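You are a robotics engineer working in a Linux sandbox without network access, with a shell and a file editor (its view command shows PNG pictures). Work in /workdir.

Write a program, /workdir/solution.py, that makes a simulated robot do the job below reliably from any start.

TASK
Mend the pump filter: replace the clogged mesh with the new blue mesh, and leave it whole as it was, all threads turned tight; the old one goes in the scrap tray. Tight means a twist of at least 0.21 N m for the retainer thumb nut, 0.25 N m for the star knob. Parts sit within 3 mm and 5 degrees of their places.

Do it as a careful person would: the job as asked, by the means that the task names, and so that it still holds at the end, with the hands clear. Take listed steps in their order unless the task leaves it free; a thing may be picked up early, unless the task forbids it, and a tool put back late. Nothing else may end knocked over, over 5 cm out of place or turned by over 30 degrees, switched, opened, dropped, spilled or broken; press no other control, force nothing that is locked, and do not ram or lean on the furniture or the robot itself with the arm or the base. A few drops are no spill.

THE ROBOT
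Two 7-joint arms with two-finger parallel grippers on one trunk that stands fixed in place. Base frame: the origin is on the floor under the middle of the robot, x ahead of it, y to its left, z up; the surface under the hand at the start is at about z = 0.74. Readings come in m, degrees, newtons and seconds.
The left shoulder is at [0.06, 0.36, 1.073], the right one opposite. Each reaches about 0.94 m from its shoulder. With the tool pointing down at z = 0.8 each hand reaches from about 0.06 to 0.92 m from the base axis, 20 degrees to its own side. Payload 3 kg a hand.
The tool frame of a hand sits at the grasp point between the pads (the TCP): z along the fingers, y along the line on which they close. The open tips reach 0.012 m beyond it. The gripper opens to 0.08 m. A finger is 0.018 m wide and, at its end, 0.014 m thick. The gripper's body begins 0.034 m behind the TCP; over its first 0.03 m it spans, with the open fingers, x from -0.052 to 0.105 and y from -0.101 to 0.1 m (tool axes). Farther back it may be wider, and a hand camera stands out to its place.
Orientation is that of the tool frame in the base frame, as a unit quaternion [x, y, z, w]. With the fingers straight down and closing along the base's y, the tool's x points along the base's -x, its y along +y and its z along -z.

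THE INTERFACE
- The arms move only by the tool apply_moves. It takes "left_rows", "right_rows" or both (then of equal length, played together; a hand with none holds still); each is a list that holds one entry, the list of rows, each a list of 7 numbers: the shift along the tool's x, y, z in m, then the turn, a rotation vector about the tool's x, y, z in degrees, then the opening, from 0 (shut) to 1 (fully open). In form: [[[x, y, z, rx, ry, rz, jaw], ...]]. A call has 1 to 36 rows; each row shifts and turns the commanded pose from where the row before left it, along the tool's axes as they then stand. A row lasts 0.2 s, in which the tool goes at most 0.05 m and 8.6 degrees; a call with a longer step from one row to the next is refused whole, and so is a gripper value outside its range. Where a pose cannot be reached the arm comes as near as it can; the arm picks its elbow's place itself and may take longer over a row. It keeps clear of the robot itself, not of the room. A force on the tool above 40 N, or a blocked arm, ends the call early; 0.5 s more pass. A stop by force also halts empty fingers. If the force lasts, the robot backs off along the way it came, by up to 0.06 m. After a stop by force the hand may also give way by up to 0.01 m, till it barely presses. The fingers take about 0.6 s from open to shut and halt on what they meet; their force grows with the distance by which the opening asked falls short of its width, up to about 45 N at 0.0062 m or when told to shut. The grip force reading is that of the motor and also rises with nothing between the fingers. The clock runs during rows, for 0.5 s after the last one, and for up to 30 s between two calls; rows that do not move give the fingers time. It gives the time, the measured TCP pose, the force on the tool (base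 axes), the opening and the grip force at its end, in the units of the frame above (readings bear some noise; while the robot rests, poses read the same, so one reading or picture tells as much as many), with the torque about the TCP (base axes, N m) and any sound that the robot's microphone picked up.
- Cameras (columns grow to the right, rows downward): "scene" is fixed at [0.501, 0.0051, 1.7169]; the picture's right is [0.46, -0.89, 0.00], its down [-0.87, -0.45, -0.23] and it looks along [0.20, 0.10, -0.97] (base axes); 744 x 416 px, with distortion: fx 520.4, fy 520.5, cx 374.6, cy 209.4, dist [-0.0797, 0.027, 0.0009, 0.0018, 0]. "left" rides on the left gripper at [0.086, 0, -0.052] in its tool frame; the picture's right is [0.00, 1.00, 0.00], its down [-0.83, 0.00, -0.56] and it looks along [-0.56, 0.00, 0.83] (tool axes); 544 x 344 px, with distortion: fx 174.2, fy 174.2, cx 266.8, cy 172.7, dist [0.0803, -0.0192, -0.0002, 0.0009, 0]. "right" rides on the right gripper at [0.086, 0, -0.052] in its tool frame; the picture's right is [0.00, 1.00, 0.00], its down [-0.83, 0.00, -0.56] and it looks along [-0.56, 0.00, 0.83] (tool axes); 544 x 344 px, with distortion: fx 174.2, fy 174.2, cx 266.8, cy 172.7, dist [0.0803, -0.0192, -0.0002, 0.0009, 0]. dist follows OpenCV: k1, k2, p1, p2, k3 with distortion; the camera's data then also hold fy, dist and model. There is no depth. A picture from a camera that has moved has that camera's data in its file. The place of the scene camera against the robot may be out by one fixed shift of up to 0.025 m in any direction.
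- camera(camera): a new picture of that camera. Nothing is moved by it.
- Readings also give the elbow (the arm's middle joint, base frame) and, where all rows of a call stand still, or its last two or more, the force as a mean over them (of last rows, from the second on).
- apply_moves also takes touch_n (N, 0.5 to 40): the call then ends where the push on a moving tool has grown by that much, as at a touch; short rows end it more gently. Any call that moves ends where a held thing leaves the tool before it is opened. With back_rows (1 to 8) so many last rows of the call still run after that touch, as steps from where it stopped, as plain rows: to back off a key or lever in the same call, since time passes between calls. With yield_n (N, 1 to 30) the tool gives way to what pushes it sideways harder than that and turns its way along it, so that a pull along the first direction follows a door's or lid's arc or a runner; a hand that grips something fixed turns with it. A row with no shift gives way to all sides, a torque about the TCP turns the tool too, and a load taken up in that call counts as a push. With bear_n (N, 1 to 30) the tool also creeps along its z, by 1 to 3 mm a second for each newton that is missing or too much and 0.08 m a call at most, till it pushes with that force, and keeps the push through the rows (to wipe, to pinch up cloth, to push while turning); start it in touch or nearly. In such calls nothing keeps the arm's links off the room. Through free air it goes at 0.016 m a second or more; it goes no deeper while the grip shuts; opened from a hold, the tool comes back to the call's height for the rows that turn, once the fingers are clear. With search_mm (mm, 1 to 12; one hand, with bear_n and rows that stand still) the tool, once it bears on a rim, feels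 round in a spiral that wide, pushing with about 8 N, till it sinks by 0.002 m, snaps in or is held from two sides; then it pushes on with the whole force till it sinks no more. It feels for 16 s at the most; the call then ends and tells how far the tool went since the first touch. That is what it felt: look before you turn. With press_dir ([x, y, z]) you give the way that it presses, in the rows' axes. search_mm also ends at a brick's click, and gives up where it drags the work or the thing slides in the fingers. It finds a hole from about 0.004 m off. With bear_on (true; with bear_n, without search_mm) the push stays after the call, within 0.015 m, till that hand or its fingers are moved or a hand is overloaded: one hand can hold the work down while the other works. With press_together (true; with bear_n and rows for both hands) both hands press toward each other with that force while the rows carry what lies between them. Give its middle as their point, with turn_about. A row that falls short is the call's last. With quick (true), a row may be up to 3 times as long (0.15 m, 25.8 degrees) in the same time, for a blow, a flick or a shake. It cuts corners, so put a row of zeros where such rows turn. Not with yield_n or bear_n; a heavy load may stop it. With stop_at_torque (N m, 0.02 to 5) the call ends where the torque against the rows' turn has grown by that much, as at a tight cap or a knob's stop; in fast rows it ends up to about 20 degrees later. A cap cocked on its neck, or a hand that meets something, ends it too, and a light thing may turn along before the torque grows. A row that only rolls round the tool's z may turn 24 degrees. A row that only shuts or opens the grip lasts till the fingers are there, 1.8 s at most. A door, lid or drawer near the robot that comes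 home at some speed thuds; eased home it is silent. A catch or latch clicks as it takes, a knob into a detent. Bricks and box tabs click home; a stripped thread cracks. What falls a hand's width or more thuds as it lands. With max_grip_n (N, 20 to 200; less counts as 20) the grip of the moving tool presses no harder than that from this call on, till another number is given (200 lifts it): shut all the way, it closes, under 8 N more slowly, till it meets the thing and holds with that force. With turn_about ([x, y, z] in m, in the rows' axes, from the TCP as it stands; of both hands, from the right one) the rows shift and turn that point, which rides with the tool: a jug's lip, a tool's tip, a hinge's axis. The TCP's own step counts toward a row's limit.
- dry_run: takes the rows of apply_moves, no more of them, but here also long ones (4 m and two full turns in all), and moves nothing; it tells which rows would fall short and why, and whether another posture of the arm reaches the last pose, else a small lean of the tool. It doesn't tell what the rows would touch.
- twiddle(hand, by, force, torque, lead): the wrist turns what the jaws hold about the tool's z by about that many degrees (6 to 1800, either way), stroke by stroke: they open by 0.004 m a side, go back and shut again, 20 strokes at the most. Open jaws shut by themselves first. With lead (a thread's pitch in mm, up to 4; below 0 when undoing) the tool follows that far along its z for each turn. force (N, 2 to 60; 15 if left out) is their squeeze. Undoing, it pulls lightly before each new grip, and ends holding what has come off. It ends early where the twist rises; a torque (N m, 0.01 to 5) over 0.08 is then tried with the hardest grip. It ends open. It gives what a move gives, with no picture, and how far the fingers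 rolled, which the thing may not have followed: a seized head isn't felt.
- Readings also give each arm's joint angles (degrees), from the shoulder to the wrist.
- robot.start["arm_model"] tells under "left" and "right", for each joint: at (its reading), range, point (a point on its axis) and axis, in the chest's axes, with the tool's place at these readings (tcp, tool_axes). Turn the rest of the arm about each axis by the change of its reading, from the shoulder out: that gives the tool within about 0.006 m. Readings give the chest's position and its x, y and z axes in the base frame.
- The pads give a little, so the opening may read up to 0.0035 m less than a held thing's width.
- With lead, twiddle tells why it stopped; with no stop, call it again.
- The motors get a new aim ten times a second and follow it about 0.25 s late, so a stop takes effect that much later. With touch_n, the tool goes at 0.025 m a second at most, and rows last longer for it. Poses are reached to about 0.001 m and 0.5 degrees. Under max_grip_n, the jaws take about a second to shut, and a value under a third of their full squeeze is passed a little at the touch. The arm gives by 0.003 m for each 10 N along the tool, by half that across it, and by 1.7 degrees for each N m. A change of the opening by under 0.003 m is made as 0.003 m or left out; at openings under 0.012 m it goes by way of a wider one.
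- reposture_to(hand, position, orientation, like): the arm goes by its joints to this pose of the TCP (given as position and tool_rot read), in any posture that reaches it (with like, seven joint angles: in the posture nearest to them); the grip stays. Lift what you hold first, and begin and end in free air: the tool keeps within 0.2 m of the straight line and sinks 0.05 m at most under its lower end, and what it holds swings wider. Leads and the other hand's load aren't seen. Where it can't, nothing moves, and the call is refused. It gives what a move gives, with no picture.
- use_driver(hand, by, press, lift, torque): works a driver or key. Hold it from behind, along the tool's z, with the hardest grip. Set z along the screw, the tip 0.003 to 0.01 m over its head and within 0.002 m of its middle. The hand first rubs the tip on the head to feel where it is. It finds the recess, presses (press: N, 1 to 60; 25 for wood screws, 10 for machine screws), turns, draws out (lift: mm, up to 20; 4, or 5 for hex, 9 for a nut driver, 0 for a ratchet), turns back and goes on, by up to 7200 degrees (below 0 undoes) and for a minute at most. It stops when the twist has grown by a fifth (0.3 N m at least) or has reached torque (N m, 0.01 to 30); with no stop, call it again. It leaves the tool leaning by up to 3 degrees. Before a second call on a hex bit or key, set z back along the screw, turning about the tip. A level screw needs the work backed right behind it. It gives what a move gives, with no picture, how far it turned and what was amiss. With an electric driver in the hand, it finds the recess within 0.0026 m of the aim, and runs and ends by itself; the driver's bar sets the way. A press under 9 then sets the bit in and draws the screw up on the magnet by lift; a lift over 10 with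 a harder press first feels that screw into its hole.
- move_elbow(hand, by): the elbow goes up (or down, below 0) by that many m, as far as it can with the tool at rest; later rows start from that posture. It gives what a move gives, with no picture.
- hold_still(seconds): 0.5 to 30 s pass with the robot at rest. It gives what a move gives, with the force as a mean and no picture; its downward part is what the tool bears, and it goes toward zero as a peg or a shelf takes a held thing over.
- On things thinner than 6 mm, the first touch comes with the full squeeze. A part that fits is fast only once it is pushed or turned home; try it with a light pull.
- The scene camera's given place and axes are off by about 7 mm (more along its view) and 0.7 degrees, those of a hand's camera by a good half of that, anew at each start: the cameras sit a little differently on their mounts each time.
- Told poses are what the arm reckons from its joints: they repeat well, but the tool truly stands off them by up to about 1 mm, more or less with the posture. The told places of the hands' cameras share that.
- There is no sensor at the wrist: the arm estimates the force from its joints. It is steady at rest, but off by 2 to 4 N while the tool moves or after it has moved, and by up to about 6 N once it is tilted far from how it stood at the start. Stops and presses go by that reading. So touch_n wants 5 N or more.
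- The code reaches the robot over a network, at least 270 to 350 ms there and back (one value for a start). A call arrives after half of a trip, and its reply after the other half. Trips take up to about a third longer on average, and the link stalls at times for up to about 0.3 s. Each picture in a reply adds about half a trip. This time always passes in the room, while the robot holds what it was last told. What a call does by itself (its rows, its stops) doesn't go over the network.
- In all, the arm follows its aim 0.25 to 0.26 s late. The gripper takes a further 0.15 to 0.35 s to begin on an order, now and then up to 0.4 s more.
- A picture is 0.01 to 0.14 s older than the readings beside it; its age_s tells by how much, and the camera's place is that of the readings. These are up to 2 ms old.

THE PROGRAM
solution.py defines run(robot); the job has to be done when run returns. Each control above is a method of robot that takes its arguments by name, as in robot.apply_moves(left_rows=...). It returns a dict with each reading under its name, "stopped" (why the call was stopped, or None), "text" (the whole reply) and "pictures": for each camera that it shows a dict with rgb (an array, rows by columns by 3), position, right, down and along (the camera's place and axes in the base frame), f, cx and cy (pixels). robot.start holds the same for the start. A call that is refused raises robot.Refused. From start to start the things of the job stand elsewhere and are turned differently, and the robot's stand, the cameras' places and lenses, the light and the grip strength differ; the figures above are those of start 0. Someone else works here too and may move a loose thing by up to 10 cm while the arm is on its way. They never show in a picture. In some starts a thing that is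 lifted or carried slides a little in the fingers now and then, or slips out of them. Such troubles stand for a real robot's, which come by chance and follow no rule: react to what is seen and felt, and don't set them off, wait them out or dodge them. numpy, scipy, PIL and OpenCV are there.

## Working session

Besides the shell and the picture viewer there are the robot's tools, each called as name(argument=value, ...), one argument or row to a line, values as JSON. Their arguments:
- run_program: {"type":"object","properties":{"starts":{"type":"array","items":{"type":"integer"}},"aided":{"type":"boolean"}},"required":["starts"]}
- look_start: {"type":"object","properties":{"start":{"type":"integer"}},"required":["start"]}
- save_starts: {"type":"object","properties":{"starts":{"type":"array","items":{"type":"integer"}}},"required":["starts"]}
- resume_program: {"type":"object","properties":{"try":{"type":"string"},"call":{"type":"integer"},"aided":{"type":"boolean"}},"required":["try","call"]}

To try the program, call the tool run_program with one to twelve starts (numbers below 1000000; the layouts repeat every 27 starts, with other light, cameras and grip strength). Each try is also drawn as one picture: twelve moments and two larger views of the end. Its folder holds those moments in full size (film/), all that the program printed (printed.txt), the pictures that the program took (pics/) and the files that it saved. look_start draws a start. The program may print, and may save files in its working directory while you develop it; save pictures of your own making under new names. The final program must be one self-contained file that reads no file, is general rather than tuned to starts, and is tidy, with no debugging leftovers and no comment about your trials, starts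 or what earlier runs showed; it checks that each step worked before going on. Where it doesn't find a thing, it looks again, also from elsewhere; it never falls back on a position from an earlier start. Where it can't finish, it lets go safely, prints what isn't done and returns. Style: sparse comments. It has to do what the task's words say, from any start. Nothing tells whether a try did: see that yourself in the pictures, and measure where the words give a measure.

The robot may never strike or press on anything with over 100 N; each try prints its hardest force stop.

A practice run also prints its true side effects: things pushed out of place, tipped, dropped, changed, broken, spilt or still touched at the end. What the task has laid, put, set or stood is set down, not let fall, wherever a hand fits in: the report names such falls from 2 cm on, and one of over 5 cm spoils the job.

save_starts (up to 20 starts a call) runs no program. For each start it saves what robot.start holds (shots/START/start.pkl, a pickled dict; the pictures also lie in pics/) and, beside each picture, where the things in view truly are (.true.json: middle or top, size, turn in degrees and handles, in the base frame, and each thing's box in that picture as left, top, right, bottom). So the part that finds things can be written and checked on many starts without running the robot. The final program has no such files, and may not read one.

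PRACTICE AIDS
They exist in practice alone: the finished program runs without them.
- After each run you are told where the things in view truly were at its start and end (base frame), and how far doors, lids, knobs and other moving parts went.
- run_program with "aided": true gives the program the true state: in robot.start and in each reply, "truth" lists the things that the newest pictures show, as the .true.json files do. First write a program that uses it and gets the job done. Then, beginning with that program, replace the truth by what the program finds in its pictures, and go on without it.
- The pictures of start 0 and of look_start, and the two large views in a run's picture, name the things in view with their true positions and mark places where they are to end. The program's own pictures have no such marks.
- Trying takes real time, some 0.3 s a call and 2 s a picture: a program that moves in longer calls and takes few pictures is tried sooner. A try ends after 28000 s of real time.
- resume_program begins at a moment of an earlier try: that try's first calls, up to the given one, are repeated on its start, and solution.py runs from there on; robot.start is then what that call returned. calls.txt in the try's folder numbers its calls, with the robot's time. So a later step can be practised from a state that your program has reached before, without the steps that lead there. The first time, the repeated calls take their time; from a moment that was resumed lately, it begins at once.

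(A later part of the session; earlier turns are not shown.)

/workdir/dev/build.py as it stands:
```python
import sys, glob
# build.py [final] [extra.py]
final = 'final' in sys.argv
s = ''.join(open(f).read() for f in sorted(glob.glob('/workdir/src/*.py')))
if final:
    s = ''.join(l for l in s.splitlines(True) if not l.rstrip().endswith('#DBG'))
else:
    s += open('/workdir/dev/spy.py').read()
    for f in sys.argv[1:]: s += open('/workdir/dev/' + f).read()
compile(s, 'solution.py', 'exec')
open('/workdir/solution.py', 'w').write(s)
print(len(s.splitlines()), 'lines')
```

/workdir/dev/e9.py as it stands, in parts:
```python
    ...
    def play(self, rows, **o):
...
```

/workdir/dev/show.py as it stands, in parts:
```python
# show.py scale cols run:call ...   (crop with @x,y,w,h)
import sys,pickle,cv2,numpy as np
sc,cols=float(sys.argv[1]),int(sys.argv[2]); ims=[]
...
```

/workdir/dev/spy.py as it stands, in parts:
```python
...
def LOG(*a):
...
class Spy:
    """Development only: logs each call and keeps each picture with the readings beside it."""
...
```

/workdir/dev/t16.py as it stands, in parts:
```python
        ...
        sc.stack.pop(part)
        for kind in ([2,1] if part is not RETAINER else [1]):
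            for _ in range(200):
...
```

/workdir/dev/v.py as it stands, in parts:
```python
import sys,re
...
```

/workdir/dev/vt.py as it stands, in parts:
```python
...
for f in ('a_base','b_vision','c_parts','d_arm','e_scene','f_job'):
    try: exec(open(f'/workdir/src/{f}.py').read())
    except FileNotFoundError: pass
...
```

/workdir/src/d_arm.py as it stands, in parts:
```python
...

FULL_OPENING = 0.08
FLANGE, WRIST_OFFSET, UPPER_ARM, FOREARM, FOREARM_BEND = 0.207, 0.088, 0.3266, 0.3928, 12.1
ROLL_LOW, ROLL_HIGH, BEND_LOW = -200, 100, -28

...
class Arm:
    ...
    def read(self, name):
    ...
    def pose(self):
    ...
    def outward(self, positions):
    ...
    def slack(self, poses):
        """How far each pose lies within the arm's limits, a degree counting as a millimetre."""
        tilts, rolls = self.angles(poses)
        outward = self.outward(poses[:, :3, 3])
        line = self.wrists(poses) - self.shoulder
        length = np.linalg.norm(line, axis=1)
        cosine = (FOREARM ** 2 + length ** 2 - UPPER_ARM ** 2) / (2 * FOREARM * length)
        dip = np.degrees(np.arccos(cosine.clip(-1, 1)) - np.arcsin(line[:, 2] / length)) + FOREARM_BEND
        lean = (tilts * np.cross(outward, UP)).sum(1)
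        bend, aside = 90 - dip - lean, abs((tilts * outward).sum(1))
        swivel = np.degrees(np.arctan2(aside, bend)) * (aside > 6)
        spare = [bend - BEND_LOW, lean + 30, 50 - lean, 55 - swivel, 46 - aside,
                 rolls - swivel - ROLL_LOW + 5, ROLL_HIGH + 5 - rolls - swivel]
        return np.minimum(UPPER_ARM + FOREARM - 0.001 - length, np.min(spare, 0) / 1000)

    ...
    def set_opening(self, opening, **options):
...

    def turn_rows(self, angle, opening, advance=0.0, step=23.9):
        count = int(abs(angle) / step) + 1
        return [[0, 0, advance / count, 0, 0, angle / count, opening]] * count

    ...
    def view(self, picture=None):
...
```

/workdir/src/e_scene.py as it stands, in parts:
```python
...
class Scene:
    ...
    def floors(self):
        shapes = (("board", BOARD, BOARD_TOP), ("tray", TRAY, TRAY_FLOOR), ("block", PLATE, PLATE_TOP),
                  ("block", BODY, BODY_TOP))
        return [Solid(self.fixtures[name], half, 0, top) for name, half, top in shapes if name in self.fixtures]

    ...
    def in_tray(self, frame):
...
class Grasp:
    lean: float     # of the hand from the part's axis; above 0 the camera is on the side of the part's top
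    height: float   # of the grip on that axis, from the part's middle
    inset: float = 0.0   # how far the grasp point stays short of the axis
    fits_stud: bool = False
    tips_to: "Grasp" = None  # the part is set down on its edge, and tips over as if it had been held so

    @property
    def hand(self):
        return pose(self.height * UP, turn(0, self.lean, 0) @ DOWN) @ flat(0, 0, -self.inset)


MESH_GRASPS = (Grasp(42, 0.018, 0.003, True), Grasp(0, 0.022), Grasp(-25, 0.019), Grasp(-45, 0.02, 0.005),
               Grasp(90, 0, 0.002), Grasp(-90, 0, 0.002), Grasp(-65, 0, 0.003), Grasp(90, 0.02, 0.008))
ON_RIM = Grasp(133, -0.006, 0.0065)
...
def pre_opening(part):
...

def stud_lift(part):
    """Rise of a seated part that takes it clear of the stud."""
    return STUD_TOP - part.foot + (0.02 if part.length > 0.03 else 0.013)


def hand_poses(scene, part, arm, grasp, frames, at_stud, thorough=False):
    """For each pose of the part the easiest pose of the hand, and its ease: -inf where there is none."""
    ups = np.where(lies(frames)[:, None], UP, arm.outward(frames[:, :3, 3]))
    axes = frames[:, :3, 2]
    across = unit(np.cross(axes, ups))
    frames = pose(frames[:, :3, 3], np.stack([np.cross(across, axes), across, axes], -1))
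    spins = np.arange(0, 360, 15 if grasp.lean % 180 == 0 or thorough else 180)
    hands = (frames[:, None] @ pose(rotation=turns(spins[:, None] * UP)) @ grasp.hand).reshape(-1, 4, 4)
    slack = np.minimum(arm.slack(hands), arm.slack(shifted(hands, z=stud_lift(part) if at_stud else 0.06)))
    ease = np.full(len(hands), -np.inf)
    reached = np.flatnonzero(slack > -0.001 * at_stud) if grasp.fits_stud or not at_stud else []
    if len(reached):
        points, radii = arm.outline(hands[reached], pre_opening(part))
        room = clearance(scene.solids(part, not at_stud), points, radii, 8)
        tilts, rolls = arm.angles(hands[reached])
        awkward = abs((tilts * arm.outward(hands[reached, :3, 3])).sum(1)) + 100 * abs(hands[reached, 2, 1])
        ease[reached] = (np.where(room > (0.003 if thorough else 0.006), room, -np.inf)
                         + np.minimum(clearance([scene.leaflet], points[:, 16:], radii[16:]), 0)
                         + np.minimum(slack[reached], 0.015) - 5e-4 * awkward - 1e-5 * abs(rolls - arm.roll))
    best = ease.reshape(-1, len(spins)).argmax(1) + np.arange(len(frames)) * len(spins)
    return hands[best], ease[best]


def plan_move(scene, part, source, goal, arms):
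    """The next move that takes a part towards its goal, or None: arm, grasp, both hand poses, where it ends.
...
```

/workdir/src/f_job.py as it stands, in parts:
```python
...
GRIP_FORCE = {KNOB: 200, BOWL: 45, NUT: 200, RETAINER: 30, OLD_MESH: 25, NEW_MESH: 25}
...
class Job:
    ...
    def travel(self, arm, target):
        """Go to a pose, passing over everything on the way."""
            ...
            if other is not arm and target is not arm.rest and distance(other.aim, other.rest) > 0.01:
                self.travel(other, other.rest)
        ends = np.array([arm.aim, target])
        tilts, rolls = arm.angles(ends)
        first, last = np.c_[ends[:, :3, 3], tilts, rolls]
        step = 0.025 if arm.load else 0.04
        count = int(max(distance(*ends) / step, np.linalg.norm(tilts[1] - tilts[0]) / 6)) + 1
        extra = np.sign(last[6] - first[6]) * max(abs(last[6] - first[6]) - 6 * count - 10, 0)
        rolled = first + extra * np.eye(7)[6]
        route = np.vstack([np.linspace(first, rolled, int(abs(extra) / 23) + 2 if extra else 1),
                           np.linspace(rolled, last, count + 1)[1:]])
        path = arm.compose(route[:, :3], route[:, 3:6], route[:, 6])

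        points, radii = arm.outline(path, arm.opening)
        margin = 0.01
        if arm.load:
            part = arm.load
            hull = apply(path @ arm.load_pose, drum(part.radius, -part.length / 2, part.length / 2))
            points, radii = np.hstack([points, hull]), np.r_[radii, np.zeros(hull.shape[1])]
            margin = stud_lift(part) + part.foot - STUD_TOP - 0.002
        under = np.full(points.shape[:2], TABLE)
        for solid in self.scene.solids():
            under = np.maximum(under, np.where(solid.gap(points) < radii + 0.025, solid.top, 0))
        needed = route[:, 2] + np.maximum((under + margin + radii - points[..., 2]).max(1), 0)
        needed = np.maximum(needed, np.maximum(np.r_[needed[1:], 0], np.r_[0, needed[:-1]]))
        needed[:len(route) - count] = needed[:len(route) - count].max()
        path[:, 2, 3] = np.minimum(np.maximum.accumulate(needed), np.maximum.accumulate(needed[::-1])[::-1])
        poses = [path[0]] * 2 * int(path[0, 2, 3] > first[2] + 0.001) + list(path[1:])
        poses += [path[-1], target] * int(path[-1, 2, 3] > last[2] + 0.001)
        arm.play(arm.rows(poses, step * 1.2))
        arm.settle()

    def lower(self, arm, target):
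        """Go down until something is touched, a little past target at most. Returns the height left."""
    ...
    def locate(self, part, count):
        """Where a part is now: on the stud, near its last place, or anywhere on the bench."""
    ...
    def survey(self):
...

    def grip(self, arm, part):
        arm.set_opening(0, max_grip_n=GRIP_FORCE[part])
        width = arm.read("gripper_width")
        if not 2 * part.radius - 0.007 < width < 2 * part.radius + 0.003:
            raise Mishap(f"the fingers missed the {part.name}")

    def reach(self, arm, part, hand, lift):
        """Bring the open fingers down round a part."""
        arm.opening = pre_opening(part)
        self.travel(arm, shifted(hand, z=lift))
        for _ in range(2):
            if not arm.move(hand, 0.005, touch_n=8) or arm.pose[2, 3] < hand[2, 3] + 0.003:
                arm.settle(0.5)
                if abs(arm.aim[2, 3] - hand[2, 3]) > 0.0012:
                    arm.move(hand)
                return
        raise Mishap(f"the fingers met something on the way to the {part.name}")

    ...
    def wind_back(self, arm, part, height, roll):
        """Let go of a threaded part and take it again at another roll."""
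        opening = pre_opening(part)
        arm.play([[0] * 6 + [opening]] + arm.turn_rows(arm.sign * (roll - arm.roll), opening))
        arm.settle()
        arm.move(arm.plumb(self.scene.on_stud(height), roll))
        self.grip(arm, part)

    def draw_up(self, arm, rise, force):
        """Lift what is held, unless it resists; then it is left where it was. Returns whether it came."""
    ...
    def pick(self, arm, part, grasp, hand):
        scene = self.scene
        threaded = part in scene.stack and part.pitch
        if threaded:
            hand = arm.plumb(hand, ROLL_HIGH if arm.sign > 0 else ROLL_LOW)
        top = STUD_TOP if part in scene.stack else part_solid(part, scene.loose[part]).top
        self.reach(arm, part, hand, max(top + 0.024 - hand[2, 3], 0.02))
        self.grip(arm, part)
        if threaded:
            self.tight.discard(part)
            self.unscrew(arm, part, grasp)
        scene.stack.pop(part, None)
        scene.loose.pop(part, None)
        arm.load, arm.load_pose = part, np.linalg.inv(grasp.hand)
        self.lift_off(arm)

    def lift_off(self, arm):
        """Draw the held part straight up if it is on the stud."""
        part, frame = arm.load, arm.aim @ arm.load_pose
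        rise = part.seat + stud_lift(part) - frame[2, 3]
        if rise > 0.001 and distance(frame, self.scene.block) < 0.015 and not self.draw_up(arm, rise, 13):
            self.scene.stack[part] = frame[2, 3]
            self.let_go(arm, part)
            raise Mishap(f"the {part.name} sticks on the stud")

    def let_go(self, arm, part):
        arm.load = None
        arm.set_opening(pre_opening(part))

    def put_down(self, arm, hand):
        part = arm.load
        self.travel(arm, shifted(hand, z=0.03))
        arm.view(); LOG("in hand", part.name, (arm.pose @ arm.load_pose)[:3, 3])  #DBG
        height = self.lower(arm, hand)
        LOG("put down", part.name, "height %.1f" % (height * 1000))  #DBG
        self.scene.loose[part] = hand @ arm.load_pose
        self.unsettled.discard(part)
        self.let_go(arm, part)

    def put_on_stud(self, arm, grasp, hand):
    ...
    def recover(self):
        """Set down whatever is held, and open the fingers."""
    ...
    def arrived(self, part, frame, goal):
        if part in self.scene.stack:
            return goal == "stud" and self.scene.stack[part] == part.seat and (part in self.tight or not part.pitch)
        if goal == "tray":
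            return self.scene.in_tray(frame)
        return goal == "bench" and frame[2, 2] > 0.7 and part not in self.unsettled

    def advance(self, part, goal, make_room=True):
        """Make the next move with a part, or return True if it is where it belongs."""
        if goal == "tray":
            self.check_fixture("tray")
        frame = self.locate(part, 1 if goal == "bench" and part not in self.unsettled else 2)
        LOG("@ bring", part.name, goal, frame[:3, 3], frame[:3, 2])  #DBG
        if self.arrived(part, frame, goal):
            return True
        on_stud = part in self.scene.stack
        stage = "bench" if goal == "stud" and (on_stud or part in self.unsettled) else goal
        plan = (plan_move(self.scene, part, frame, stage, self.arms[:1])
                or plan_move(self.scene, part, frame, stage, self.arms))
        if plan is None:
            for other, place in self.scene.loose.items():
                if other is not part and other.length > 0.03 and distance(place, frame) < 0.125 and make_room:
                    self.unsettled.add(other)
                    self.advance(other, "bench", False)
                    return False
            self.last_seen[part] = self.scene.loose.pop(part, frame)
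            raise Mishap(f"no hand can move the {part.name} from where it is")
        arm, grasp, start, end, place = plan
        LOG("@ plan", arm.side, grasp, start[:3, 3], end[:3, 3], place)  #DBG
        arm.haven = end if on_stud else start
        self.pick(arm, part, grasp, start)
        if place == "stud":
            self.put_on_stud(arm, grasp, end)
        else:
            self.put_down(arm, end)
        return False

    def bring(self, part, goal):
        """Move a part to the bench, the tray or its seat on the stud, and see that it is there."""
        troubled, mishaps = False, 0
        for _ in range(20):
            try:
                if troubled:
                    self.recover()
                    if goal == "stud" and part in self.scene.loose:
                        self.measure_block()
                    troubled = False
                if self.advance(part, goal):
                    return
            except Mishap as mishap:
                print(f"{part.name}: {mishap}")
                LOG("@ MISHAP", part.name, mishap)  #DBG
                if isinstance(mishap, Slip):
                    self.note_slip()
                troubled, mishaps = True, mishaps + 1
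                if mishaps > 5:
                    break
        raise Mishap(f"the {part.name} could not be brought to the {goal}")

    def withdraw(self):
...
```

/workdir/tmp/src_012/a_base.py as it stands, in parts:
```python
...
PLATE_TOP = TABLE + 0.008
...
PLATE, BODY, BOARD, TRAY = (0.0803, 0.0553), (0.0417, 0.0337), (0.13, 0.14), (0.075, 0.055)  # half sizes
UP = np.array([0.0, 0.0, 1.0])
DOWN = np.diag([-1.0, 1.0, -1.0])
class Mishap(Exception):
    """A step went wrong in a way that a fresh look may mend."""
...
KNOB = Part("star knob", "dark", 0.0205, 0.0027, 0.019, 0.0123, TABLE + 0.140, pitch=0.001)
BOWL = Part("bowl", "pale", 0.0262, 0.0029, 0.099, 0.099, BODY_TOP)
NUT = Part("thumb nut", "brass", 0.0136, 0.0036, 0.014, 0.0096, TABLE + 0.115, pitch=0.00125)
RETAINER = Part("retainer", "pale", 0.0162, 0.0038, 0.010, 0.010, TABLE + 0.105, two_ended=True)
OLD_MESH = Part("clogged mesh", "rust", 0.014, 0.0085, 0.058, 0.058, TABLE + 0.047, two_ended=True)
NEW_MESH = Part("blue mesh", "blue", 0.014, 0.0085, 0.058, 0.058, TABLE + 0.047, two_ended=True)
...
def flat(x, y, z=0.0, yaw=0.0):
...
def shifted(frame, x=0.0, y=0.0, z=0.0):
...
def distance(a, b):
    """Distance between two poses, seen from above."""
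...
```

```bash
cd /workdir && python3 dev/v.py 013_start10 170 182 | cut -c1-170 | head -20; python3 dev/show.py 2 2 013_start10:175 013_start10:177 2>&1 | tail -2; ls runs/013_start10/x_17*
```

```text
170 search blue mesh []
172    truth blue mesh [0.793, -0.107, 0.765] yaw 83.0 tilt 90
174 search blue mesh [([0.792, -0.106, 0.762], 0, (0.76)), ([0.792, -0.106, 0.762], 0, (0.76)), ([0.794, -0.086, 0.762], 0, (0.38)), ([0.521, 0.063, 0.769
176 examine blue mesh [ 0.7927 -0.1046  0.7621] [-0.9907  0.1359  0.    ] scores [0.8  0.8  0.8  0.46]
178 examine blue mesh [ 0.792  -0.1047  0.7626] [-0.9918  0.1275  0.    ] scores [0.78 0.77 0.77 0.42]
178 @ bring blue mesh stud [ 0.792  -0.1047  0.7626] [-0.9918  0.1275  0.    ]
178 @ MISHAP blue mesh no hand can move the blue mesh from where it is
178 search blue mesh [([0.792, -0.105, 0.763], 0, (0.77)), ([0.792, -0.105, 0.763], 0, (0.76)), ([0.533, 0.032, 0.754], 0, (0.34)), ([0.518, 0.044, 0.754]
180 examine blue mesh [ 0.7917 -0.105   0.7628] [-0.9925  0.1224  0.    ] scores [0.8  0.79 0.79 0.43]
182 examine blue mesh [ 0.7921 -0.1051  0.7631] [-0.9918  0.1279  0.    ] scores [0.79 0.77 0.77 0.39]
182 @ bring blue mesh stud [ 0.7921 -0.1051  0.7631] [-0.9918  0.1279  0.    ]
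182 @ MISHAP blue mesh no hand can move the blue mesh from where it is
182 search blue mesh [([0.792, -0.105, 0.763], 0, (0.78)), ([0.792, -0.105, 0.763], 0, (0.77)), ([0.546, 0.133, 0.754], 0, (0.61)), ([0.512, 0.075, 0.754]
                                                                ~~~~^^^^^^^^^^^^^^^^^^^^^^^^^^^^^^^^^^^^^^^^^^^^^^^
FileNotFoundError: [Errno 2] No such file or directory: '/workdir/runs/013_start10/x_175.pkl'
runs/013_start10/x_172.pkl
runs/013_start10/x_174.pkl
runs/013_start10/x_176.pkl
runs/013_start10/x_178.pkl
```

```bash
cd /workdir && python3 dev/show.py 2 1 013_start10:176 013_start10:178 2>&1 | tail -2
```

```text
(no output)
```

View /workdir/tmp/m1.png

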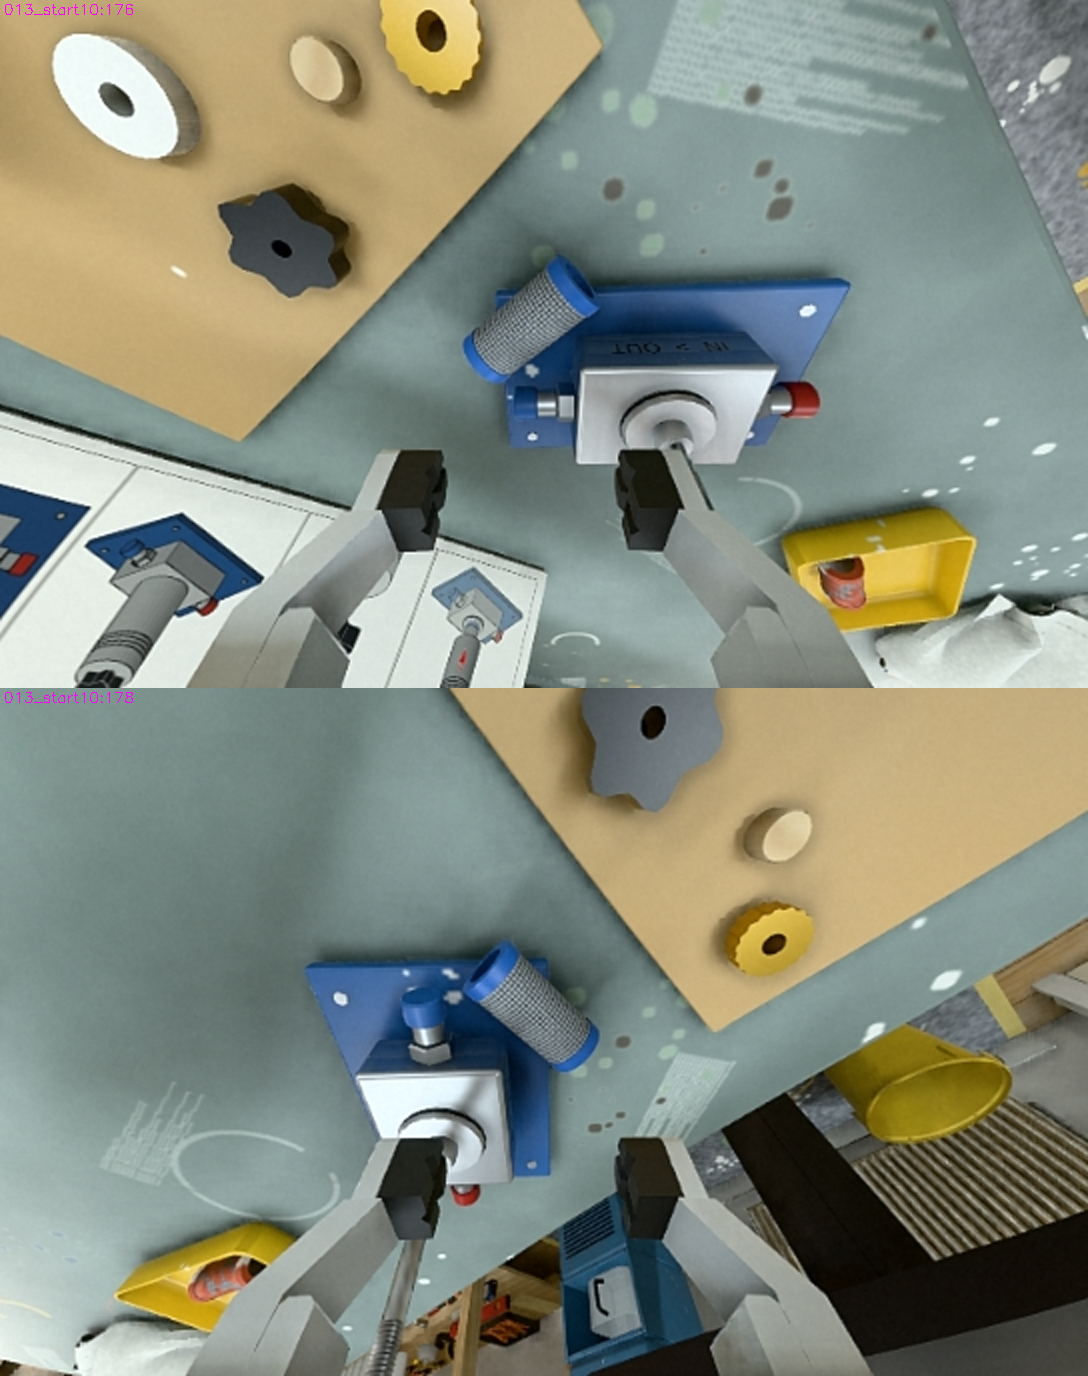

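```bash
cd /workdir && python3 - <<'EOF'
def sub(f, a, b, n=1):
    p='/workdir/src/'+f; s=open(p).read(); assert s.count(a)==n, (f, a, s.count(a)); open(p,'w').write(s.replace(a,b))
sub('e_scene.py','("block", PLATE, PLATE_TOP),','("block", PLATE, PLATE_TOP + 0.003),')
sub('e_scene.py','''    tips_to: "Grasp"''','''    endwise: bool = False
    tips_to: "Grasp"''')
sub('e_scene.py','''@ DOWN) @ flat(0, 0, -self.inset)
''','''@ DOWN) @ flat(0, 0, -self.inset, 90 * self.endwise)

    def width(self, part):
        return part.length if self.endwise else 2 * part.radius
''')
s=open('/workdir/src/e_scene.py').read()
a=s.index('MESH_GRASPS = ('); b=s.index('def stud_lift')
s=s[:a]+'''ON_RIM = Grasp(140, -0.006, 0.0065)
BY_ENDS = (Grasp(90, 0, 0.007, endwise=True), Grasp(-90, 0, 0.007, endwise=True))
MESH_GRASPS = (Grasp(42, 0.018, 0.003, True), Grasp(0, 0.022), Grasp(-25, 0.019), Grasp(-45, 0.02, 0.005),
               Grasp(90, 0, 0.002), Grasp(-90, 0, 0.002), Grasp(-65, 0, 0.003), Grasp(90, 0.02, 0.008), *BY_ENDS)
GRASPS = {
    KNOB: (Grasp(0, 0.0065, 0, True), Grasp(-22, 0.0078), Grasp(90, 0, 0.005, tips_to=Grasp(38, 0.016)),
           Grasp(154, -0.0075, tips_to=ON_RIM), Grasp(180, -0.005), *BY_ENDS),
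    NUT: (Grasp(0, 0.008, 0, True), Grasp(-22, 0.0102), Grasp(90, 0, 0.008, tips_to=Grasp(38, 0.014)),
          Grasp(155, -0.009, tips_to=ON_RIM), Grasp(180, -0.007), *BY_ENDS),
    RETAINER: (Grasp(0, 0.0108, 0, True), Grasp(-22, 0.0122), Grasp(90, 0, 0.006, tips_to=Grasp(38, 0.015)), *BY_ENDS),
    BOWL: (Grasp(0, 0.032, 0, True), Grasp(-12, 0.032, 0, True), Grasp(-45, 0.033), Grasp(135, -0.033), Grasp(90, 0),
           Grasp(-90, 0), Grasp(-65, 0), Grasp(90, 0.03), Grasp(-90, -0.03), Grasp(180, -0.035)),
    OLD_MESH: MESH_GRASPS,
    NEW_MESH: MESH_GRASPS,
}


'''+s[b:]
open('/workdir/src/e_scene.py','w').write(s)
sub('e_scene.py','pre_opening(part))','grasp.width(part) + PLAY)')
sub('d_arm.py','FULL_OPENING = 0.08\n','FULL_OPENING = 0.08\nPLAY = 0.014  # how much wider than a part the fingers open\n')
sub('d_arm.py','50 - lean,','52 - lean,')
sub('f_job.py','''    def grip(self, arm, part):
        arm.set_opening(0, max_grip_n=GRIP_FORCE[part])
        width = arm.read("gripper_width")
        if not 2 * part.radius - 0.007 < width < 2 * part.radius + 0.003:
''','''    def grip(self, arm, part, width):
        arm.set_opening(0, max_grip_n=GRIP_FORCE[part])
        if not -0.007 < arm.read("gripper_width") - width < 0.003:
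''')
sub('f_job.py','''        """Bring the open fingers down round a part."""
        arm.opening = pre_opening(part)
''','''        """Bring the open fingers down round a part."""
''')
sub('f_job.py','''        opening = pre_opening(part)
''','''        opening = 2 * part.radius + PLAY
''')
sub('f_job.py','''roll))
        self.grip(arm, part)
''','''roll))
        self.grip(arm, part, 2 * part.radius)
''')
sub('f_job.py','''        self.reach(arm, part, hand, max(top + 0.024 - hand[2, 3], 0.02))
        self.grip(arm, part)
''','''        arm.opening = grasp.width(part) + PLAY
        self.reach(arm, part, hand, max(top + 0.024 - hand[2, 3], 0.02))
        self.grip(arm, part, grasp.width(part))
''')
sub('f_job.py','''    def let_go(self, arm, part):
        arm.load = None
        arm.set_opening(pre_opening(part))

''','')
sub('f_job.py','self.let_go(arm, part)','arm.let_go()',3)
sub('d_arm.py','''    def turn_rows(''','''    def let_go(self):
        self.load = None
        self.set_opening(min(self.read("gripper_width") + PLAY, FULL_OPENING))

    def turn_rows(''')
sub('f_job.py','''                    self.recover()
                    if goal''','''                    self.recover()
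                    for lost in self.unsettled - {part, *self.scene.stack, *self.scene.loose}:
                        self.locate(lost, 1)
                    if goal''')
sub('f_job.py','''            return self.scene.in_tray(frame)
        return goal == "bench" and frame[2, 2] > 0.7 and part not in self.unsettled
''','''            return self.scene.in_tray(frame) and part not in self.unsettled
        return goal == "bench" and frame[2, 2] > 0.7 and part not in self.unsettled
''')
sub('f_job.py','''            self.last_seen[part] = self.scene.loose.pop(part, frame)
            raise Mishap(f"no hand''','''            self.unsettled.discard(part)
            self.last_seen[part] = self.scene.loose.pop(part, frame)
            raise Mishap(f"no hand''')
sub('f_job.py','''        rolled = first + extra * np.eye(7)[6]
        route = np.vstack([np.linspace(first, rolled, int(abs(extra) / 23) + 2 if extra else 1),
                           np.linspace(rolled, last, count + 1)[1:]])
        path = arm.compose''','''        descends = arm.load and first[2] > last[2] + 0.05
        start, end, extra = (last, first, -extra) if descends else (first, last, extra)
        rolled = start + extra * np.eye(7)[6]
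        rolling = np.linspace(start, rolled, int(abs(extra) / 23) + 2 if extra else 1)
        route = np.vstack([rolling, np.linspace(rolled, end, count + 1)[1:]])
        if arm.load:  # carry it low
            route[1:-1, 2] = min(first[2] + 0.025, last[2])
        path = arm.compose''')
sub('f_job.py','''        needed[:len(route) - count] = needed[:len(route) - count].max()
        path[:, 2, 3] = np.minimum(np.maximum.accumulate(needed), np.maximum.accumulate(needed[::-1])[::-1])
''','''        needed[:len(rolling)] = needed[:len(rolling)].max()
        path[:, 2, 3] = np.minimum(np.maximum.accumulate(needed), np.maximum.accumulate(needed[::-1])[::-1])
        path = path[::-1] if descends else path
''')
EOF
sed -n '/def travel/,/arm.settle()/p' src/f_job.py; cd dev; sed -i 's/for kind in (\[2,1\] if part is not RETAINER else \[1\])/for kind in ([2,1] if part is not RETAINER else [1])/' t16.py;  (timeout 570 python3 t16.py 1 $(seq 0 13) > ../tmp/a.txt & timeout 570 python3 t16.py 1 $(seq 14 26) > ../tmp/b.txt; wait); cat ../tmp/a.txt ../tmp/b.txt | sort -k2,3 -k4,5 | cut -c1-130
```

```text
    def travel(self, arm, target):
        """Go to a pose, passing over everything on the way."""
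        for other in self.arms:
            if other is not arm and target is not arm.rest and distance(other.aim, other.rest) > 0.01:
                self.travel(other, other.rest)
        ends = np.array([arm.aim, target])
        tilts, rolls = arm.angles(ends)
        first, last = np.c_[ends[:, :3, 3], tilts, rolls]
        step = 0.025 if arm.load else 0.04
        count = int(max(distance(*ends) / step, np.linalg.norm(tilts[1] - tilts[0]) / 6)) + 1
        extra = np.sign(last[6] - first[6]) * max(abs(last[6] - first[6]) - 6 * count - 10, 0)
        descends = arm.load and first[2] > last[2] + 0.05
        start, end, extra = (last, first, -extra) if descends else (first, last, extra)
        rolled = start + extra * np.eye(7)[6]
        rolling = np.linspace(start, rolled, int(abs(extra) / 23) + 2 if extra else 1)
        route = np.vstack([rolling, np.linspace(rolled, end, count + 1)[1:]])
        if arm.load:  # carry it low
            route[1:-1, 2] = min(first[2] + 0.025, last[2])
        path = arm.compose(route[:, :3], route[:, 3:6], route[:, 6])

        points, radii = arm.outline(path, arm.opening)
        margin = 0.01
        if arm.load:
            part = arm.load
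            hull = apply(path @ arm.load_pose, drum(part.radius, -part.length / 2, part.length / 2))
            points, radii = np.hstack([points, hull]), np.r_[radii, np.zeros(hull.shape[1])]
            margin = stud_lift(part) + part.foot - STUD_TOP - 0.002
        under = np.full(points.shape[:2], TABLE)
        for solid in self.scene.solids():
            under = np.maximum(under, np.where(solid.gap(points) < radii + 0.025, solid.top, 0))
        needed = route[:, 2] + np.maximum((under + margin + radii - points[..., 2]).max(1), 0)
        needed = np.maximum(needed, np.maximum(np.r_[needed[1:], 0], np.r_[0, needed[:-1]]))
        needed[:len(rolling)] = needed[:len(rolling)].max()
        path[:, 2, 3] = np.minimum(np.maximum.accumulate(needed), np.maximum.accumulate(needed[::-1])[::-1])
        path = path[::-1] if descends else path
        poses = [path[0]] * 2 * int(path[0, 2, 3] > first[2] + 0.001) + list(path[1:])
        poses += [path[-1], target] * int(path[-1, 2, 3] > last[2] + 0.001)
        arm.play(arm.rows(poses, step * 1.2))
        arm.settle()
8 91
12 98
4 bowl kind 1 block 0.14 tall 0.21 blue picks [('r', -90), ('r', -90)]
4 bowl kind 2 block 0.13 tall 0.18 blue picks [('r', 180), ('l', 135)]
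1 retainer kind 1 block 0.05 tall 0.23 blue picks []
10 retainer kind 1 block 0.25 tall 0.07 bowl picks []
11 retainer kind 1 block 0.04 tall 0.20 blue picks []
20 retainer kind 1 block 0.15 tall 0.05 bowl picks []
26 retainer kind 1 block 0.06 tall 0.09 blue picks []
8 retainer kind 1 block 0.15 tall 0.07 bowl picks []
23 star knob kind 1 block 0.09 tall 0.14 blue picks []
17 star knob kind 2 block 0.27 tall 0.14 blue picks [('r', 154), ('r', 180)]
25 star knob kind 2 block 0.08 tall 0.15 blue picks []
10 thumb nut kind 1 block 0.31 tall 0.06 blue picks []
12 thumb nut kind 1 block 0.16 tall 0.05 bowl picks []
18 thumb nut kind 1 block 0.11 tall 0.09 bowl picks []
12 thumb nut kind 2 block 0.17 tall 0.07 blue picks [('r', 180)]
13 thumb nut kind 2 block 0.11 tall 0.15 blue picks [('r', 180)]
20 thumb nut kind 2 block 0.09 tall 0.08 bowl picks []
25 thumb nut kind 2 block 0.31 tall 0.10 blue picks [('r', 155), ('r', 180)]
3 thumb nut kind 2 block 0.20 tall 0.07 blue picks [('r', 155), ('r', 180)]
8 thumb nut kind 2 block 0.15 tall 0.06 bowl picks []
```

```bash
cd /workdir && cat > dev/e10.py <<'EOF'


def run(robot):
    global BEND_LOW
    robot = Spy(robot); job = Job(robot); sc = job.scene; arm = job.arms[0]
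    job.survey()
    BEND_LOW = -31
    T = {KNOB: 'star knob', NUT: 'retainer thumb nut'}
    def tilt(part): return robot.seen[T[part]][1]
    def step(part, mirror, lean, press):
        frame = job.locate(part, 2); t0 = tilt(part)
        keep = GRASPS[part]
        GRASPS[part] = tuple(Grasp(g.lean, g.height, tips_to=Grasp(90 + lean, -0.006, 0.0065)) if g.tips_to is ON_RIM else g for g in keep)
        src = frame @ pose(rotation=DOWN) if mirror else frame
        plan = plan_move(sc, part, src, 'bench', job.arms[:1]); GRASPS[part] = keep
        if plan is None: LOG('RESULT', part.name, 'no plan', lean); return False
        a, g, st, en, _ = plan
        if not g.tips_to: press = False
        a.haven = st; job.pick(a, part, g, st)
        job.travel(a, shifted(en, z=0.03)); a.view(); held = tilt(part)
        h = job.lower(a, en); q = [round(x) for x in a.read('joint angles')[4:]]; after = ''
        if press and g.lean > 100:
            a.set_opening(0, max_grip_n=20)
            d = -0.008 * a.outward(a.aim[:3, 3]) @ a.aim[:3, :3]
            a.play([[0] * 7] * 3 + [[*d / 6, 0, 0, 0, 0]] * 6, bear_n=12, press_dir=(-UP @ a.aim[:3, :3]).tolist())
            a.view(); after = 'pressed to %d' % tilt(part)
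        sc.loose[part] = en @ a.load_pose; a.let_go()
        f = job.locate(part, 1)
        LOG('RESULT', part.name, 'mirror' if mirror else '', 'grasp', g.lean, 'lean', lean, 'tilt %d held %d' % (t0, held), after, '-> %d' % tilt(part), 'moved %.0f' % (1000 * distance(f, en)), 'h %.1f' % (h * 1000), q, 'r %.2f' % np.linalg.norm((en[:3, 3] - a.shoulder)[:2]))
        return True
    def trial(part):
        for _ in range(4):
            if tilt(part) > 150: break
            step(part, True, 50, True) or step(part, True, 46, True)
        for lean, press in ((46, False), (50, False), (43, True)):
            for _ in range(3):
                if tilt(part) > 150: break
                step(part, True, 50, True) or step(part, True, 46, True)
            if tilt(part) > 150: step(part, False, lean, press)
        for _ in range(4):
            if tilt(part) < 30: break
            step(part, False, 46, True)
    for part, before in ((KNOB, [KNOB]), (NUT, [BOWL, NUT])):
        for p in before: job.bring(p, 'bench')
        try: trial(part)
        except Mishap as m: LOG('RESULT mishap', m); job.recover()
    job.withdraw()
EOF
python3 dev/build.py e10.py
```

```text
1477 lines
```

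run_program(
  starts=[2,8,14,21],
  aided=true,
)

```text
start 2: the program ran to its end; ended at 867 s after 399 calls; force stops 0; side effects: none; picture: runs/014_start2/film.png
truly, at the start (base frame, m): pump filter block middle [0.816, -0.168, 0.817], turned -110.0 degrees; blue mesh middle [0.841, -0.331, 0.777], turned 70.0 degrees; filter bowl middle [0.816, -0.168, 0.83], turned -110.0 degrees; star knob middle [0.816, -0.168, 0.889], turned -110.0 degrees; scrap top [0.831, 0.159, 0.744], turned -109.0 degrees; scrap tray middle [0.831, 0.159, 0.752], turned -109.0 degrees; white work shorts middle [0.744, 0.421, 0.773], its own corners (two of the hem, then the upper outer ends) [[0.698, 0.431, 0.741], [0.707, 0.302, 0.741], [0.812, 0.302, 0.746], [0.837, 0.451, 0.742]], the middle of its top edge [0.764, 0.345, 0.741], 18% lying open
truly, at the end (base frame, m): pump filter block middle [0.815, -0.167, 0.817], turned -109.0 degrees; blue mesh middle [0.841, -0.331, 0.777], turned 70.0 degrees; mesh retainer middle [0.815, -0.167, 0.85], turned -109.0 degrees; filter bowl middle [0.772, -0.025, 0.789], turned -68.0 degrees; retainer thumb nut middle [0.695, -0.456, 0.755], turned 65.0 degrees; star knob middle [0.78, -0.456, 0.757], turned 157.0 degrees; clogged mesh middle [0.815, -0.167, 0.816], turned -109.0 degrees; scrap top [0.831, 0.159, 0.744], turned -109.0 degrees; white work shorts middle [0.744, 0.421, 0.773], its own corners (two of the hem, then the upper outer ends) [[0.698, 0.431, 0.741], [0.707, 0.302, 0.741], [0.812, 0.302, 0.746], [0.837, 0.451, 0.742]], the middle of its top edge [0.764, 0.345, 0.741], 18% lying open
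truly, parts that move: battery pack A latch turns from 0 (shut) to 60 (open) degrees: 0 at the start, 0 to 0 on the way, 0 at the end

start 8: the program ran to its end; ended at 894 s after 398 calls; force stops 0; side effects: none; picture: runs/014_start8/film.png
truly, at the start (base frame, m): pump filter block middle [0.769, 0.009, 0.817], turned -41.0 degrees; blue mesh middle [0.796, -0.231, 0.777], turned 174.0 degrees; filter bowl middle [0.769, 0.009, 0.83], turned -41.0 degrees; star knob middle [0.769, 0.009, 0.889], turned -41.0 degrees; scrap top [0.84, 0.232, 0.744], turned -57.0 degrees; parts board middle [0.818, -0.305, 0.75], turned -77.0 degrees
truly, at the end (base frame, m): pump filter block middle [0.769, 0.01, 0.817], turned -42.0 degrees; blue mesh middle [0.796, -0.228, 0.777], turned 174.0 degrees; mesh retainer middle [0.77, 0.01, 0.85], turned -37.0 degrees; filter bowl middle [0.707, -0.125, 0.789], turned 130.0 degrees; retainer thumb nut middle [0.709, -0.327, 0.755], turned -133.0 degrees; star knob middle [0.82, -0.372, 0.757], turned -125.0 degrees; clogged mesh middle [0.769, 0.01, 0.816], turned -40.0 degrees; scrap top [0.84, 0.232, 0.744], turned -57.0 degrees

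start 14: the program crashed; ended at 1194 s after 501 calls; force stops 0; side effects: none; picture: runs/014_start14/film.png
truly, at the start (base frame, m): pump filter block middle [0.729, -0.063, 0.817], turned -66.0 degrees; blue mesh middle [0.692, -0.372, 0.777], turned -167.0 degrees; filter bowl middle [0.729, -0.063, 0.83], turned -66.0 degrees; star knob middle [0.729, -0.063, 0.889], turned -66.0 degrees; scrap top [0.786, 0.178, 0.744], turned -84.0 degrees; scrap tray middle [0.786, 0.178, 0.752], turned -84.0 degrees; white work shorts middle [0.694, 0.471, 0.773], its own corners (two of the hem, then the upper outer ends) [[0.648, 0.481, 0.741], [0.657, 0.352, 0.741], [0.762, 0.352, 0.746], [0.787, 0.501, 0.742]], the middle of its top edge [0.714, 0.395, 0.741], 18% lying open; parts board middle [0.695, -0.427, 0.75], turned -93.0 degrees
truly, at the end (base frame, m): pump filter block middle [0.728, -0.063, 0.817], turned -66.0 degrees; blue mesh middle [0.692, -0.372, 0.777], turned -167.0 degrees; mesh retainer middle [0.728, -0.063, 0.85], turned -66.0 degrees; filter bowl middle [0.664, -0.26, 0.77], turned 151.0 degrees; retainer thumb nut middle [0.728, -0.063, 0.862], turned -66.0 degrees; star knob middle [0.741, -0.233, 0.749], turned -63.0 degrees; clogged mesh middle [0.728, -0.063, 0.816], turned -66.0 degrees; scrap top [0.786, 0.178, 0.744], turned -84.0 degrees; scrap tray middle [0.786, 0.178, 0.752], turned -84.0 degrees; white work shorts middle [0.694, 0.471, 0.773], its own corners (two of the hem, then the upper outer ends) [[0.648, 0.481, 0.741], [0.657, 0.352, 0.741], [0.762, 0.352, 0.746], [0.787, 0.501, 0.742]], the middle of its top edge [0.714, 0.395, 0.741], 18% lying open; pump filter leaflet middle [0.983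, -0.042, 0.873], turned -90.0 degrees
truly, parts that move: battery pack A latch turns from 0 (shut) to 60 (open) degrees: 0 at the start, 0 to 0 on the way, 0 at the end
bowl: the bowl slipped out of the fingers
bowl: the bowl was not found
bowl: the bowl was not found
bowl: the bowl was not found
bowl: the bowl was not found
bowl: the bowl was not found
Traceback (most recent call last):
  File "solution.py", line 1474, in run
    for p in before: job.bring(p, 'bench')
                     ~~~~~~~~~^^^^^^^^^^^^
  File "solution.py", line 1363, in bring
    raise Mishap(f"the {part.name} could not be brought to the {goal}")
<run_path>.Mishap: the bowl could not be brought to the bench

start 21: the program ran to its end; ended at 809 s after 386 calls; force stops 0; side effects: none; picture: runs/014_start21/film.png
truly, at the start (base frame, m): pump filter block middle [0.693, 0.037, 0.817], turned -40.0 degrees; blue mesh middle [0.559, -0.209, 0.769], turned 136.0 degrees; filter bowl middle [0.693, 0.037, 0.83], turned -40.0 degrees; star knob middle [0.693, 0.037, 0.889], turned -40.0 degrees; scrap top [0.623, 0.242, 0.744], turned -88.0 degrees; scrap tray middle [0.623, 0.242, 0.752], turned -88.0 degrees; parts board middle [0.733, -0.253, 0.75], turned -93.0 degrees; white work shorts middle [0.694, 0.571, 0.773], its own corners (two of the hem, then the upper outer ends) [[0.648, 0.581, 0.741], [0.657, 0.452, 0.741], [0.762, 0.452, 0.746], [0.787, 0.601, 0.742]], the middle of its top edge [0.714, 0.495, 0.741], 18% lying open
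truly, at the end (base frame, m): pump filter block middle [0.691, 0.035, 0.817], turned -42.0 degrees; blue mesh middle [0.559, -0.209, 0.769], turned 136.0 degrees; mesh retainer middle [0.69, 0.035, 0.85], turned -36.0 degrees; filter bowl middle [0.711, -0.305, 0.797], turned -66.0 degrees; retainer thumb nut middle [0.826, -0.237, 0.755], turned 90.0 degrees; star knob middle [0.728, -0.164, 0.757], turned 91.0 degrees; clogged mesh middle [0.69, 0.035, 0.816], turned -37.0 degrees; scrap top [0.623, 0.242, 0.744], turned -88.0 degrees; scrap tray middle [0.623, 0.242, 0.752], turned -88.0 degrees; white work shorts middle [0.694, 0.571, 0.773], its own corners (two of the hem, then the upper outer ends) [[0.648, 0.581, 0.741], [0.657, 0.452, 0.741], [0.762, 0.452, 0.746], [0.787, 0.601, 0.742]], the middle of its top edge [0.714, 0.495, 0.741], 18% lying open
```

```bash
cd /workdir; for s in 2 8 14 21; do echo == $s; grep -h 'RESULT' runs/014_start$s/log.txt | sed 's/RESULT //; s/thumb //; s/star //' | cut -c1-130; done
```

```text
== 2
knob mirror grasp 154 lean 50 tilt 0 held 76 pressed to 90 -> 90 moved 6 h -4.7 [-37, -32, -115] r 0.76
knob mirror grasp 90 lean 50 tilt 90 held 128  -> 180 moved 14 h -0.6 [-78, -12, -100] r 0.73
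knob  grasp 154 lean 46 tilt 180 held 108  -> 90 moved 1 h -0.9 [-129, 1, -64] r 0.76
knob mirror grasp 90 lean 50 tilt 90 held 128  -> 180 moved 14 h -0.2 [-100, 4, -98] r 0.73
knob  grasp 154 lean 50 tilt 180 held 104  -> 90 moved 3 h 0.7 [-143, 8, -59] r 0.76
knob mirror grasp 90 lean 50 tilt 90 held 128  -> 180 moved 14 h 1.1 [-100, 5, -98] r 0.73
knob  grasp 154 lean 43 tilt 180 held 111 pressed to 93 -> 90 moved 7 h 0.3 [-136, 8, -64] r 0.70
knob  grasp 90 lean 46 tilt 90 held 52  -> 0 moved 8 h -4.5 [-76, -13, -101] r 0.73
nut no plan 50
nut mirror grasp 155 lean 46 tilt 0 held 72 pressed to 72 -> 0 moved 22 h -4.3 [-38, -33, -117] r 0.72
nut no plan 50
nut mirror grasp 155 lean 46 tilt 0 held 71 pressed to 76 -> 90 moved 4 h -0.7 [-144, 8, -56] r 0.72
nut mirror grasp 90 lean 50 tilt 90 held 128  -> 180 moved 8 h -0.2 [-131, 14, -75] r 0.65
nut  grasp 155 lean 46 tilt 180 held 107  -> 0 moved 14 h 1.4 [-145, 8, -54] r 0.72
nut no plan 50
nut mirror grasp 155 lean 46 tilt 0 held 71 pressed to 88 -> 90 moved 3 h -1.1 [-142, 10, -61] r 0.72
nut mirror grasp 90 lean 50 tilt 90 held 128  -> 180 moved 5 h 0.4 [-136, 7, -62] r 0.65
nut no plan 50
nut  grasp 155 lean 43 tilt 180 held 115 pressed to 90 -> 90 moved 4 h 4.3 [-133, 3, -62] r 0.72
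nut  grasp 90 lean 46 tilt 90 held 52  -> 0 moved 4 h -1.9 [-131, 12, -73] r 0.65
== 8
knob mirror grasp 154 lean 50 tilt 0 held 76 pressed to 90 -> 90 moved 3 h -2.3 [-29, -33, -129] r 0.74
knob mirror grasp 90 lean 50 tilt 90 held 128  -> 180 moved 15 h 0.4 [-49, -5, -136] r 0.78
knob  grasp 154 lean 46 tilt 180 held 108  -> 90 moved 10 h 1.5 [-52, -28, -100] r 0.76
knob mirror grasp 90 lean 50 tilt 90 held 128  -> 180 moved 18 h 0.5 [-73, 2, -121] r 0.78
knob  grasp 154 lean 50 tilt 180 held 104  -> 90 moved 7 h -0.4 [-150, 10, -52] r 0.74
knob mirror grasp 90 lean 50 tilt 90 held 128  -> 180 moved 16 h 1.1 [-82, 6, -118] r 0.78
knob  grasp 154 lean 43 tilt 180 held 111 pressed to 99 -> 90 moved 3 h 0.2 [-108, 2, -89] r 0.76
knob  grasp 90 lean 46 tilt 90 held 50  -> 0 moved 13 h -5.0 [-76, 3, -119] r 0.78
nut mirror grasp 155 lean 50 tilt 0 held 75 pressed to 78 -> 90 moved 1 h -0.4 [-20, -33, -144] r 0.73
nut mirror grasp 90 lean 50 tilt 90 held 128  -> 180 moved 7 h 1.4 [-12, -24, -165] r 0.66
nut  grasp 155 lean 46 tilt 180 held 109  -> 0 moved 16 h 1.5 [-20, -33, -147] r 0.69
nut mirror grasp 155 lean 50 tilt 0 held 75 pressed to 82 -> 90 moved 5 h -0.4 [-10, -31, -161] r 0.73
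nut mirror grasp 90 lean 50 tilt 90 held 128  -> 180 moved 8 h 0.8 [-9, -25, -169] r 0.66
nut  grasp 155 lean 50 tilt 180 held 105  -> 0 moved 16 h 0.2 [-19, -32, -145] r 0.73
nut mirror grasp 155 lean 50 tilt 0 held 75 pressed to 88 -> 90 moved 5 h -0.2 [-20, -33, -143] r 0.73
nut mirror grasp 90 lean 50 tilt 90 held 128  -> 180 moved 8 h 0.8 [-9, -24, -169] r 0.66
nut  grasp 155 lean 43 tilt 180 held 112 pressed to 90 -> 90 moved 1 h 1.0 [-22, -33, -146] r 0.66
nut  grasp 90 lean 46 tilt 90 held 52  -> 0 moved 5 h -2.5 [-21, -25, -154] r 0.66
== 14
knob mirror grasp 154 lean 50 tilt 0 held 76 pressed to 90 -> 90 moved 6 h -1.3 [-154, 11, -48] r 0.73
knob mirror grasp 90 lean 50 tilt 90 held 128  -> 128 moved 12 h -0.5 [-132, 16, -76] r 0.63
knob mirror grasp 0 lean 50 tilt 128 held 180  -> 180 moved 2 h 0.0 [-27, 47, -61] r 0.72
knob  grasp 154 lean 46 tilt 180 held 108  -> 90 moved 4 h 1.4 [-144, 13, -61] r 0.71
knob mirror grasp 90 lean 50 tilt 90 held 128  -> 180 moved 15 h 1.3 [-61, -21, -108] r 0.71
knob  grasp 154 lean 50 tilt 180 held 104  -> 90 moved 4 h 1.3 [-152, 12, -50] r 0.73
knob mirror grasp 90 lean 50 tilt 90 held 128  -> 180 moved 20 h 1.6 [-135, 12, -67] r 0.63
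knob  grasp 154 lean 43 tilt 180 held 111 pressed to 112 -> 112 moved 26 h 1.7 [-37, -33, -124] r 0.69
knob  grasp 154 lean 46 tilt 112 held 108 pressed to 90 -> 90 moved 6 h 1.4 [-29, -33, -132] r 0.71
knob  grasp 90 lean 46 tilt 90 held 52  -> 0 moved 20 h -4.2 [-42, -19, -132] r 0.71
== 21
knob mirror grasp 154 lean 50 tilt 0 held 76 pressed to 89 -> 90 moved 2 h -2.3 [-27, -33, -132] r 0.74
knob mirror grasp 90 lean 50 tilt 90 held 128  -> 128 moved 15 h 0.5 [-42, -20, -132] r 0.71
knob mirror grasp 0 lean 50 tilt 128 held 180  -> 180 moved 1 h 0.4 [-2, 39, -28] r 0.69
knob  grasp 154 lean 46 tilt 180 held 108  -> 90 moved 1 h -0.2 [-28, -33, -135] r 0.70
knob mirror grasp 90 lean 50 tilt 90 held 128  -> 180 moved 15 h 0.8 [-56, -22, -114] r 0.71
knob  grasp 154 lean 50 tilt 180 held 104  -> 90 moved 1 h -0.5 [-153, 10, -47] r 0.74
knob mirror grasp 90 lean 50 tilt 90 held 128  -> 128 moved 18 h 2.6 [-113, 5, -85] r 0.71
knob mirror grasp 0 lean 50 tilt 128 held 180  -> 180 moved 2 h 0.0 [-20, 41, -19] r 0.69
knob  grasp 154 lean 43 tilt 180 held 111 pressed to 97 -> 90 moved 4 h 0.7 [-142, 8, -56] r 0.68
knob  grasp 90 lean 46 tilt 90 held 52  -> 0 moved 10 h -3.8 [-114, 7, -87] r 0.71
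nut no plan 50
nut no plan 46
nut no plan 50
nut no plan 46
nut no plan 50
nut no plan 46
nut no plan 50
nut no plan 46
nut no plan 50
nut no plan 46
nut no plan 50
nut no plan 46
nut no plan 50
nut no plan 46
nut no plan 50
nut no plan 46
nut no plan 50
nut no plan 46
nut no plan 50
nut no plan 46
nut no plan 50
nut no plan 46
nut no plan 50
nut no plan 46
nut no plan 50
nut no plan 46
```

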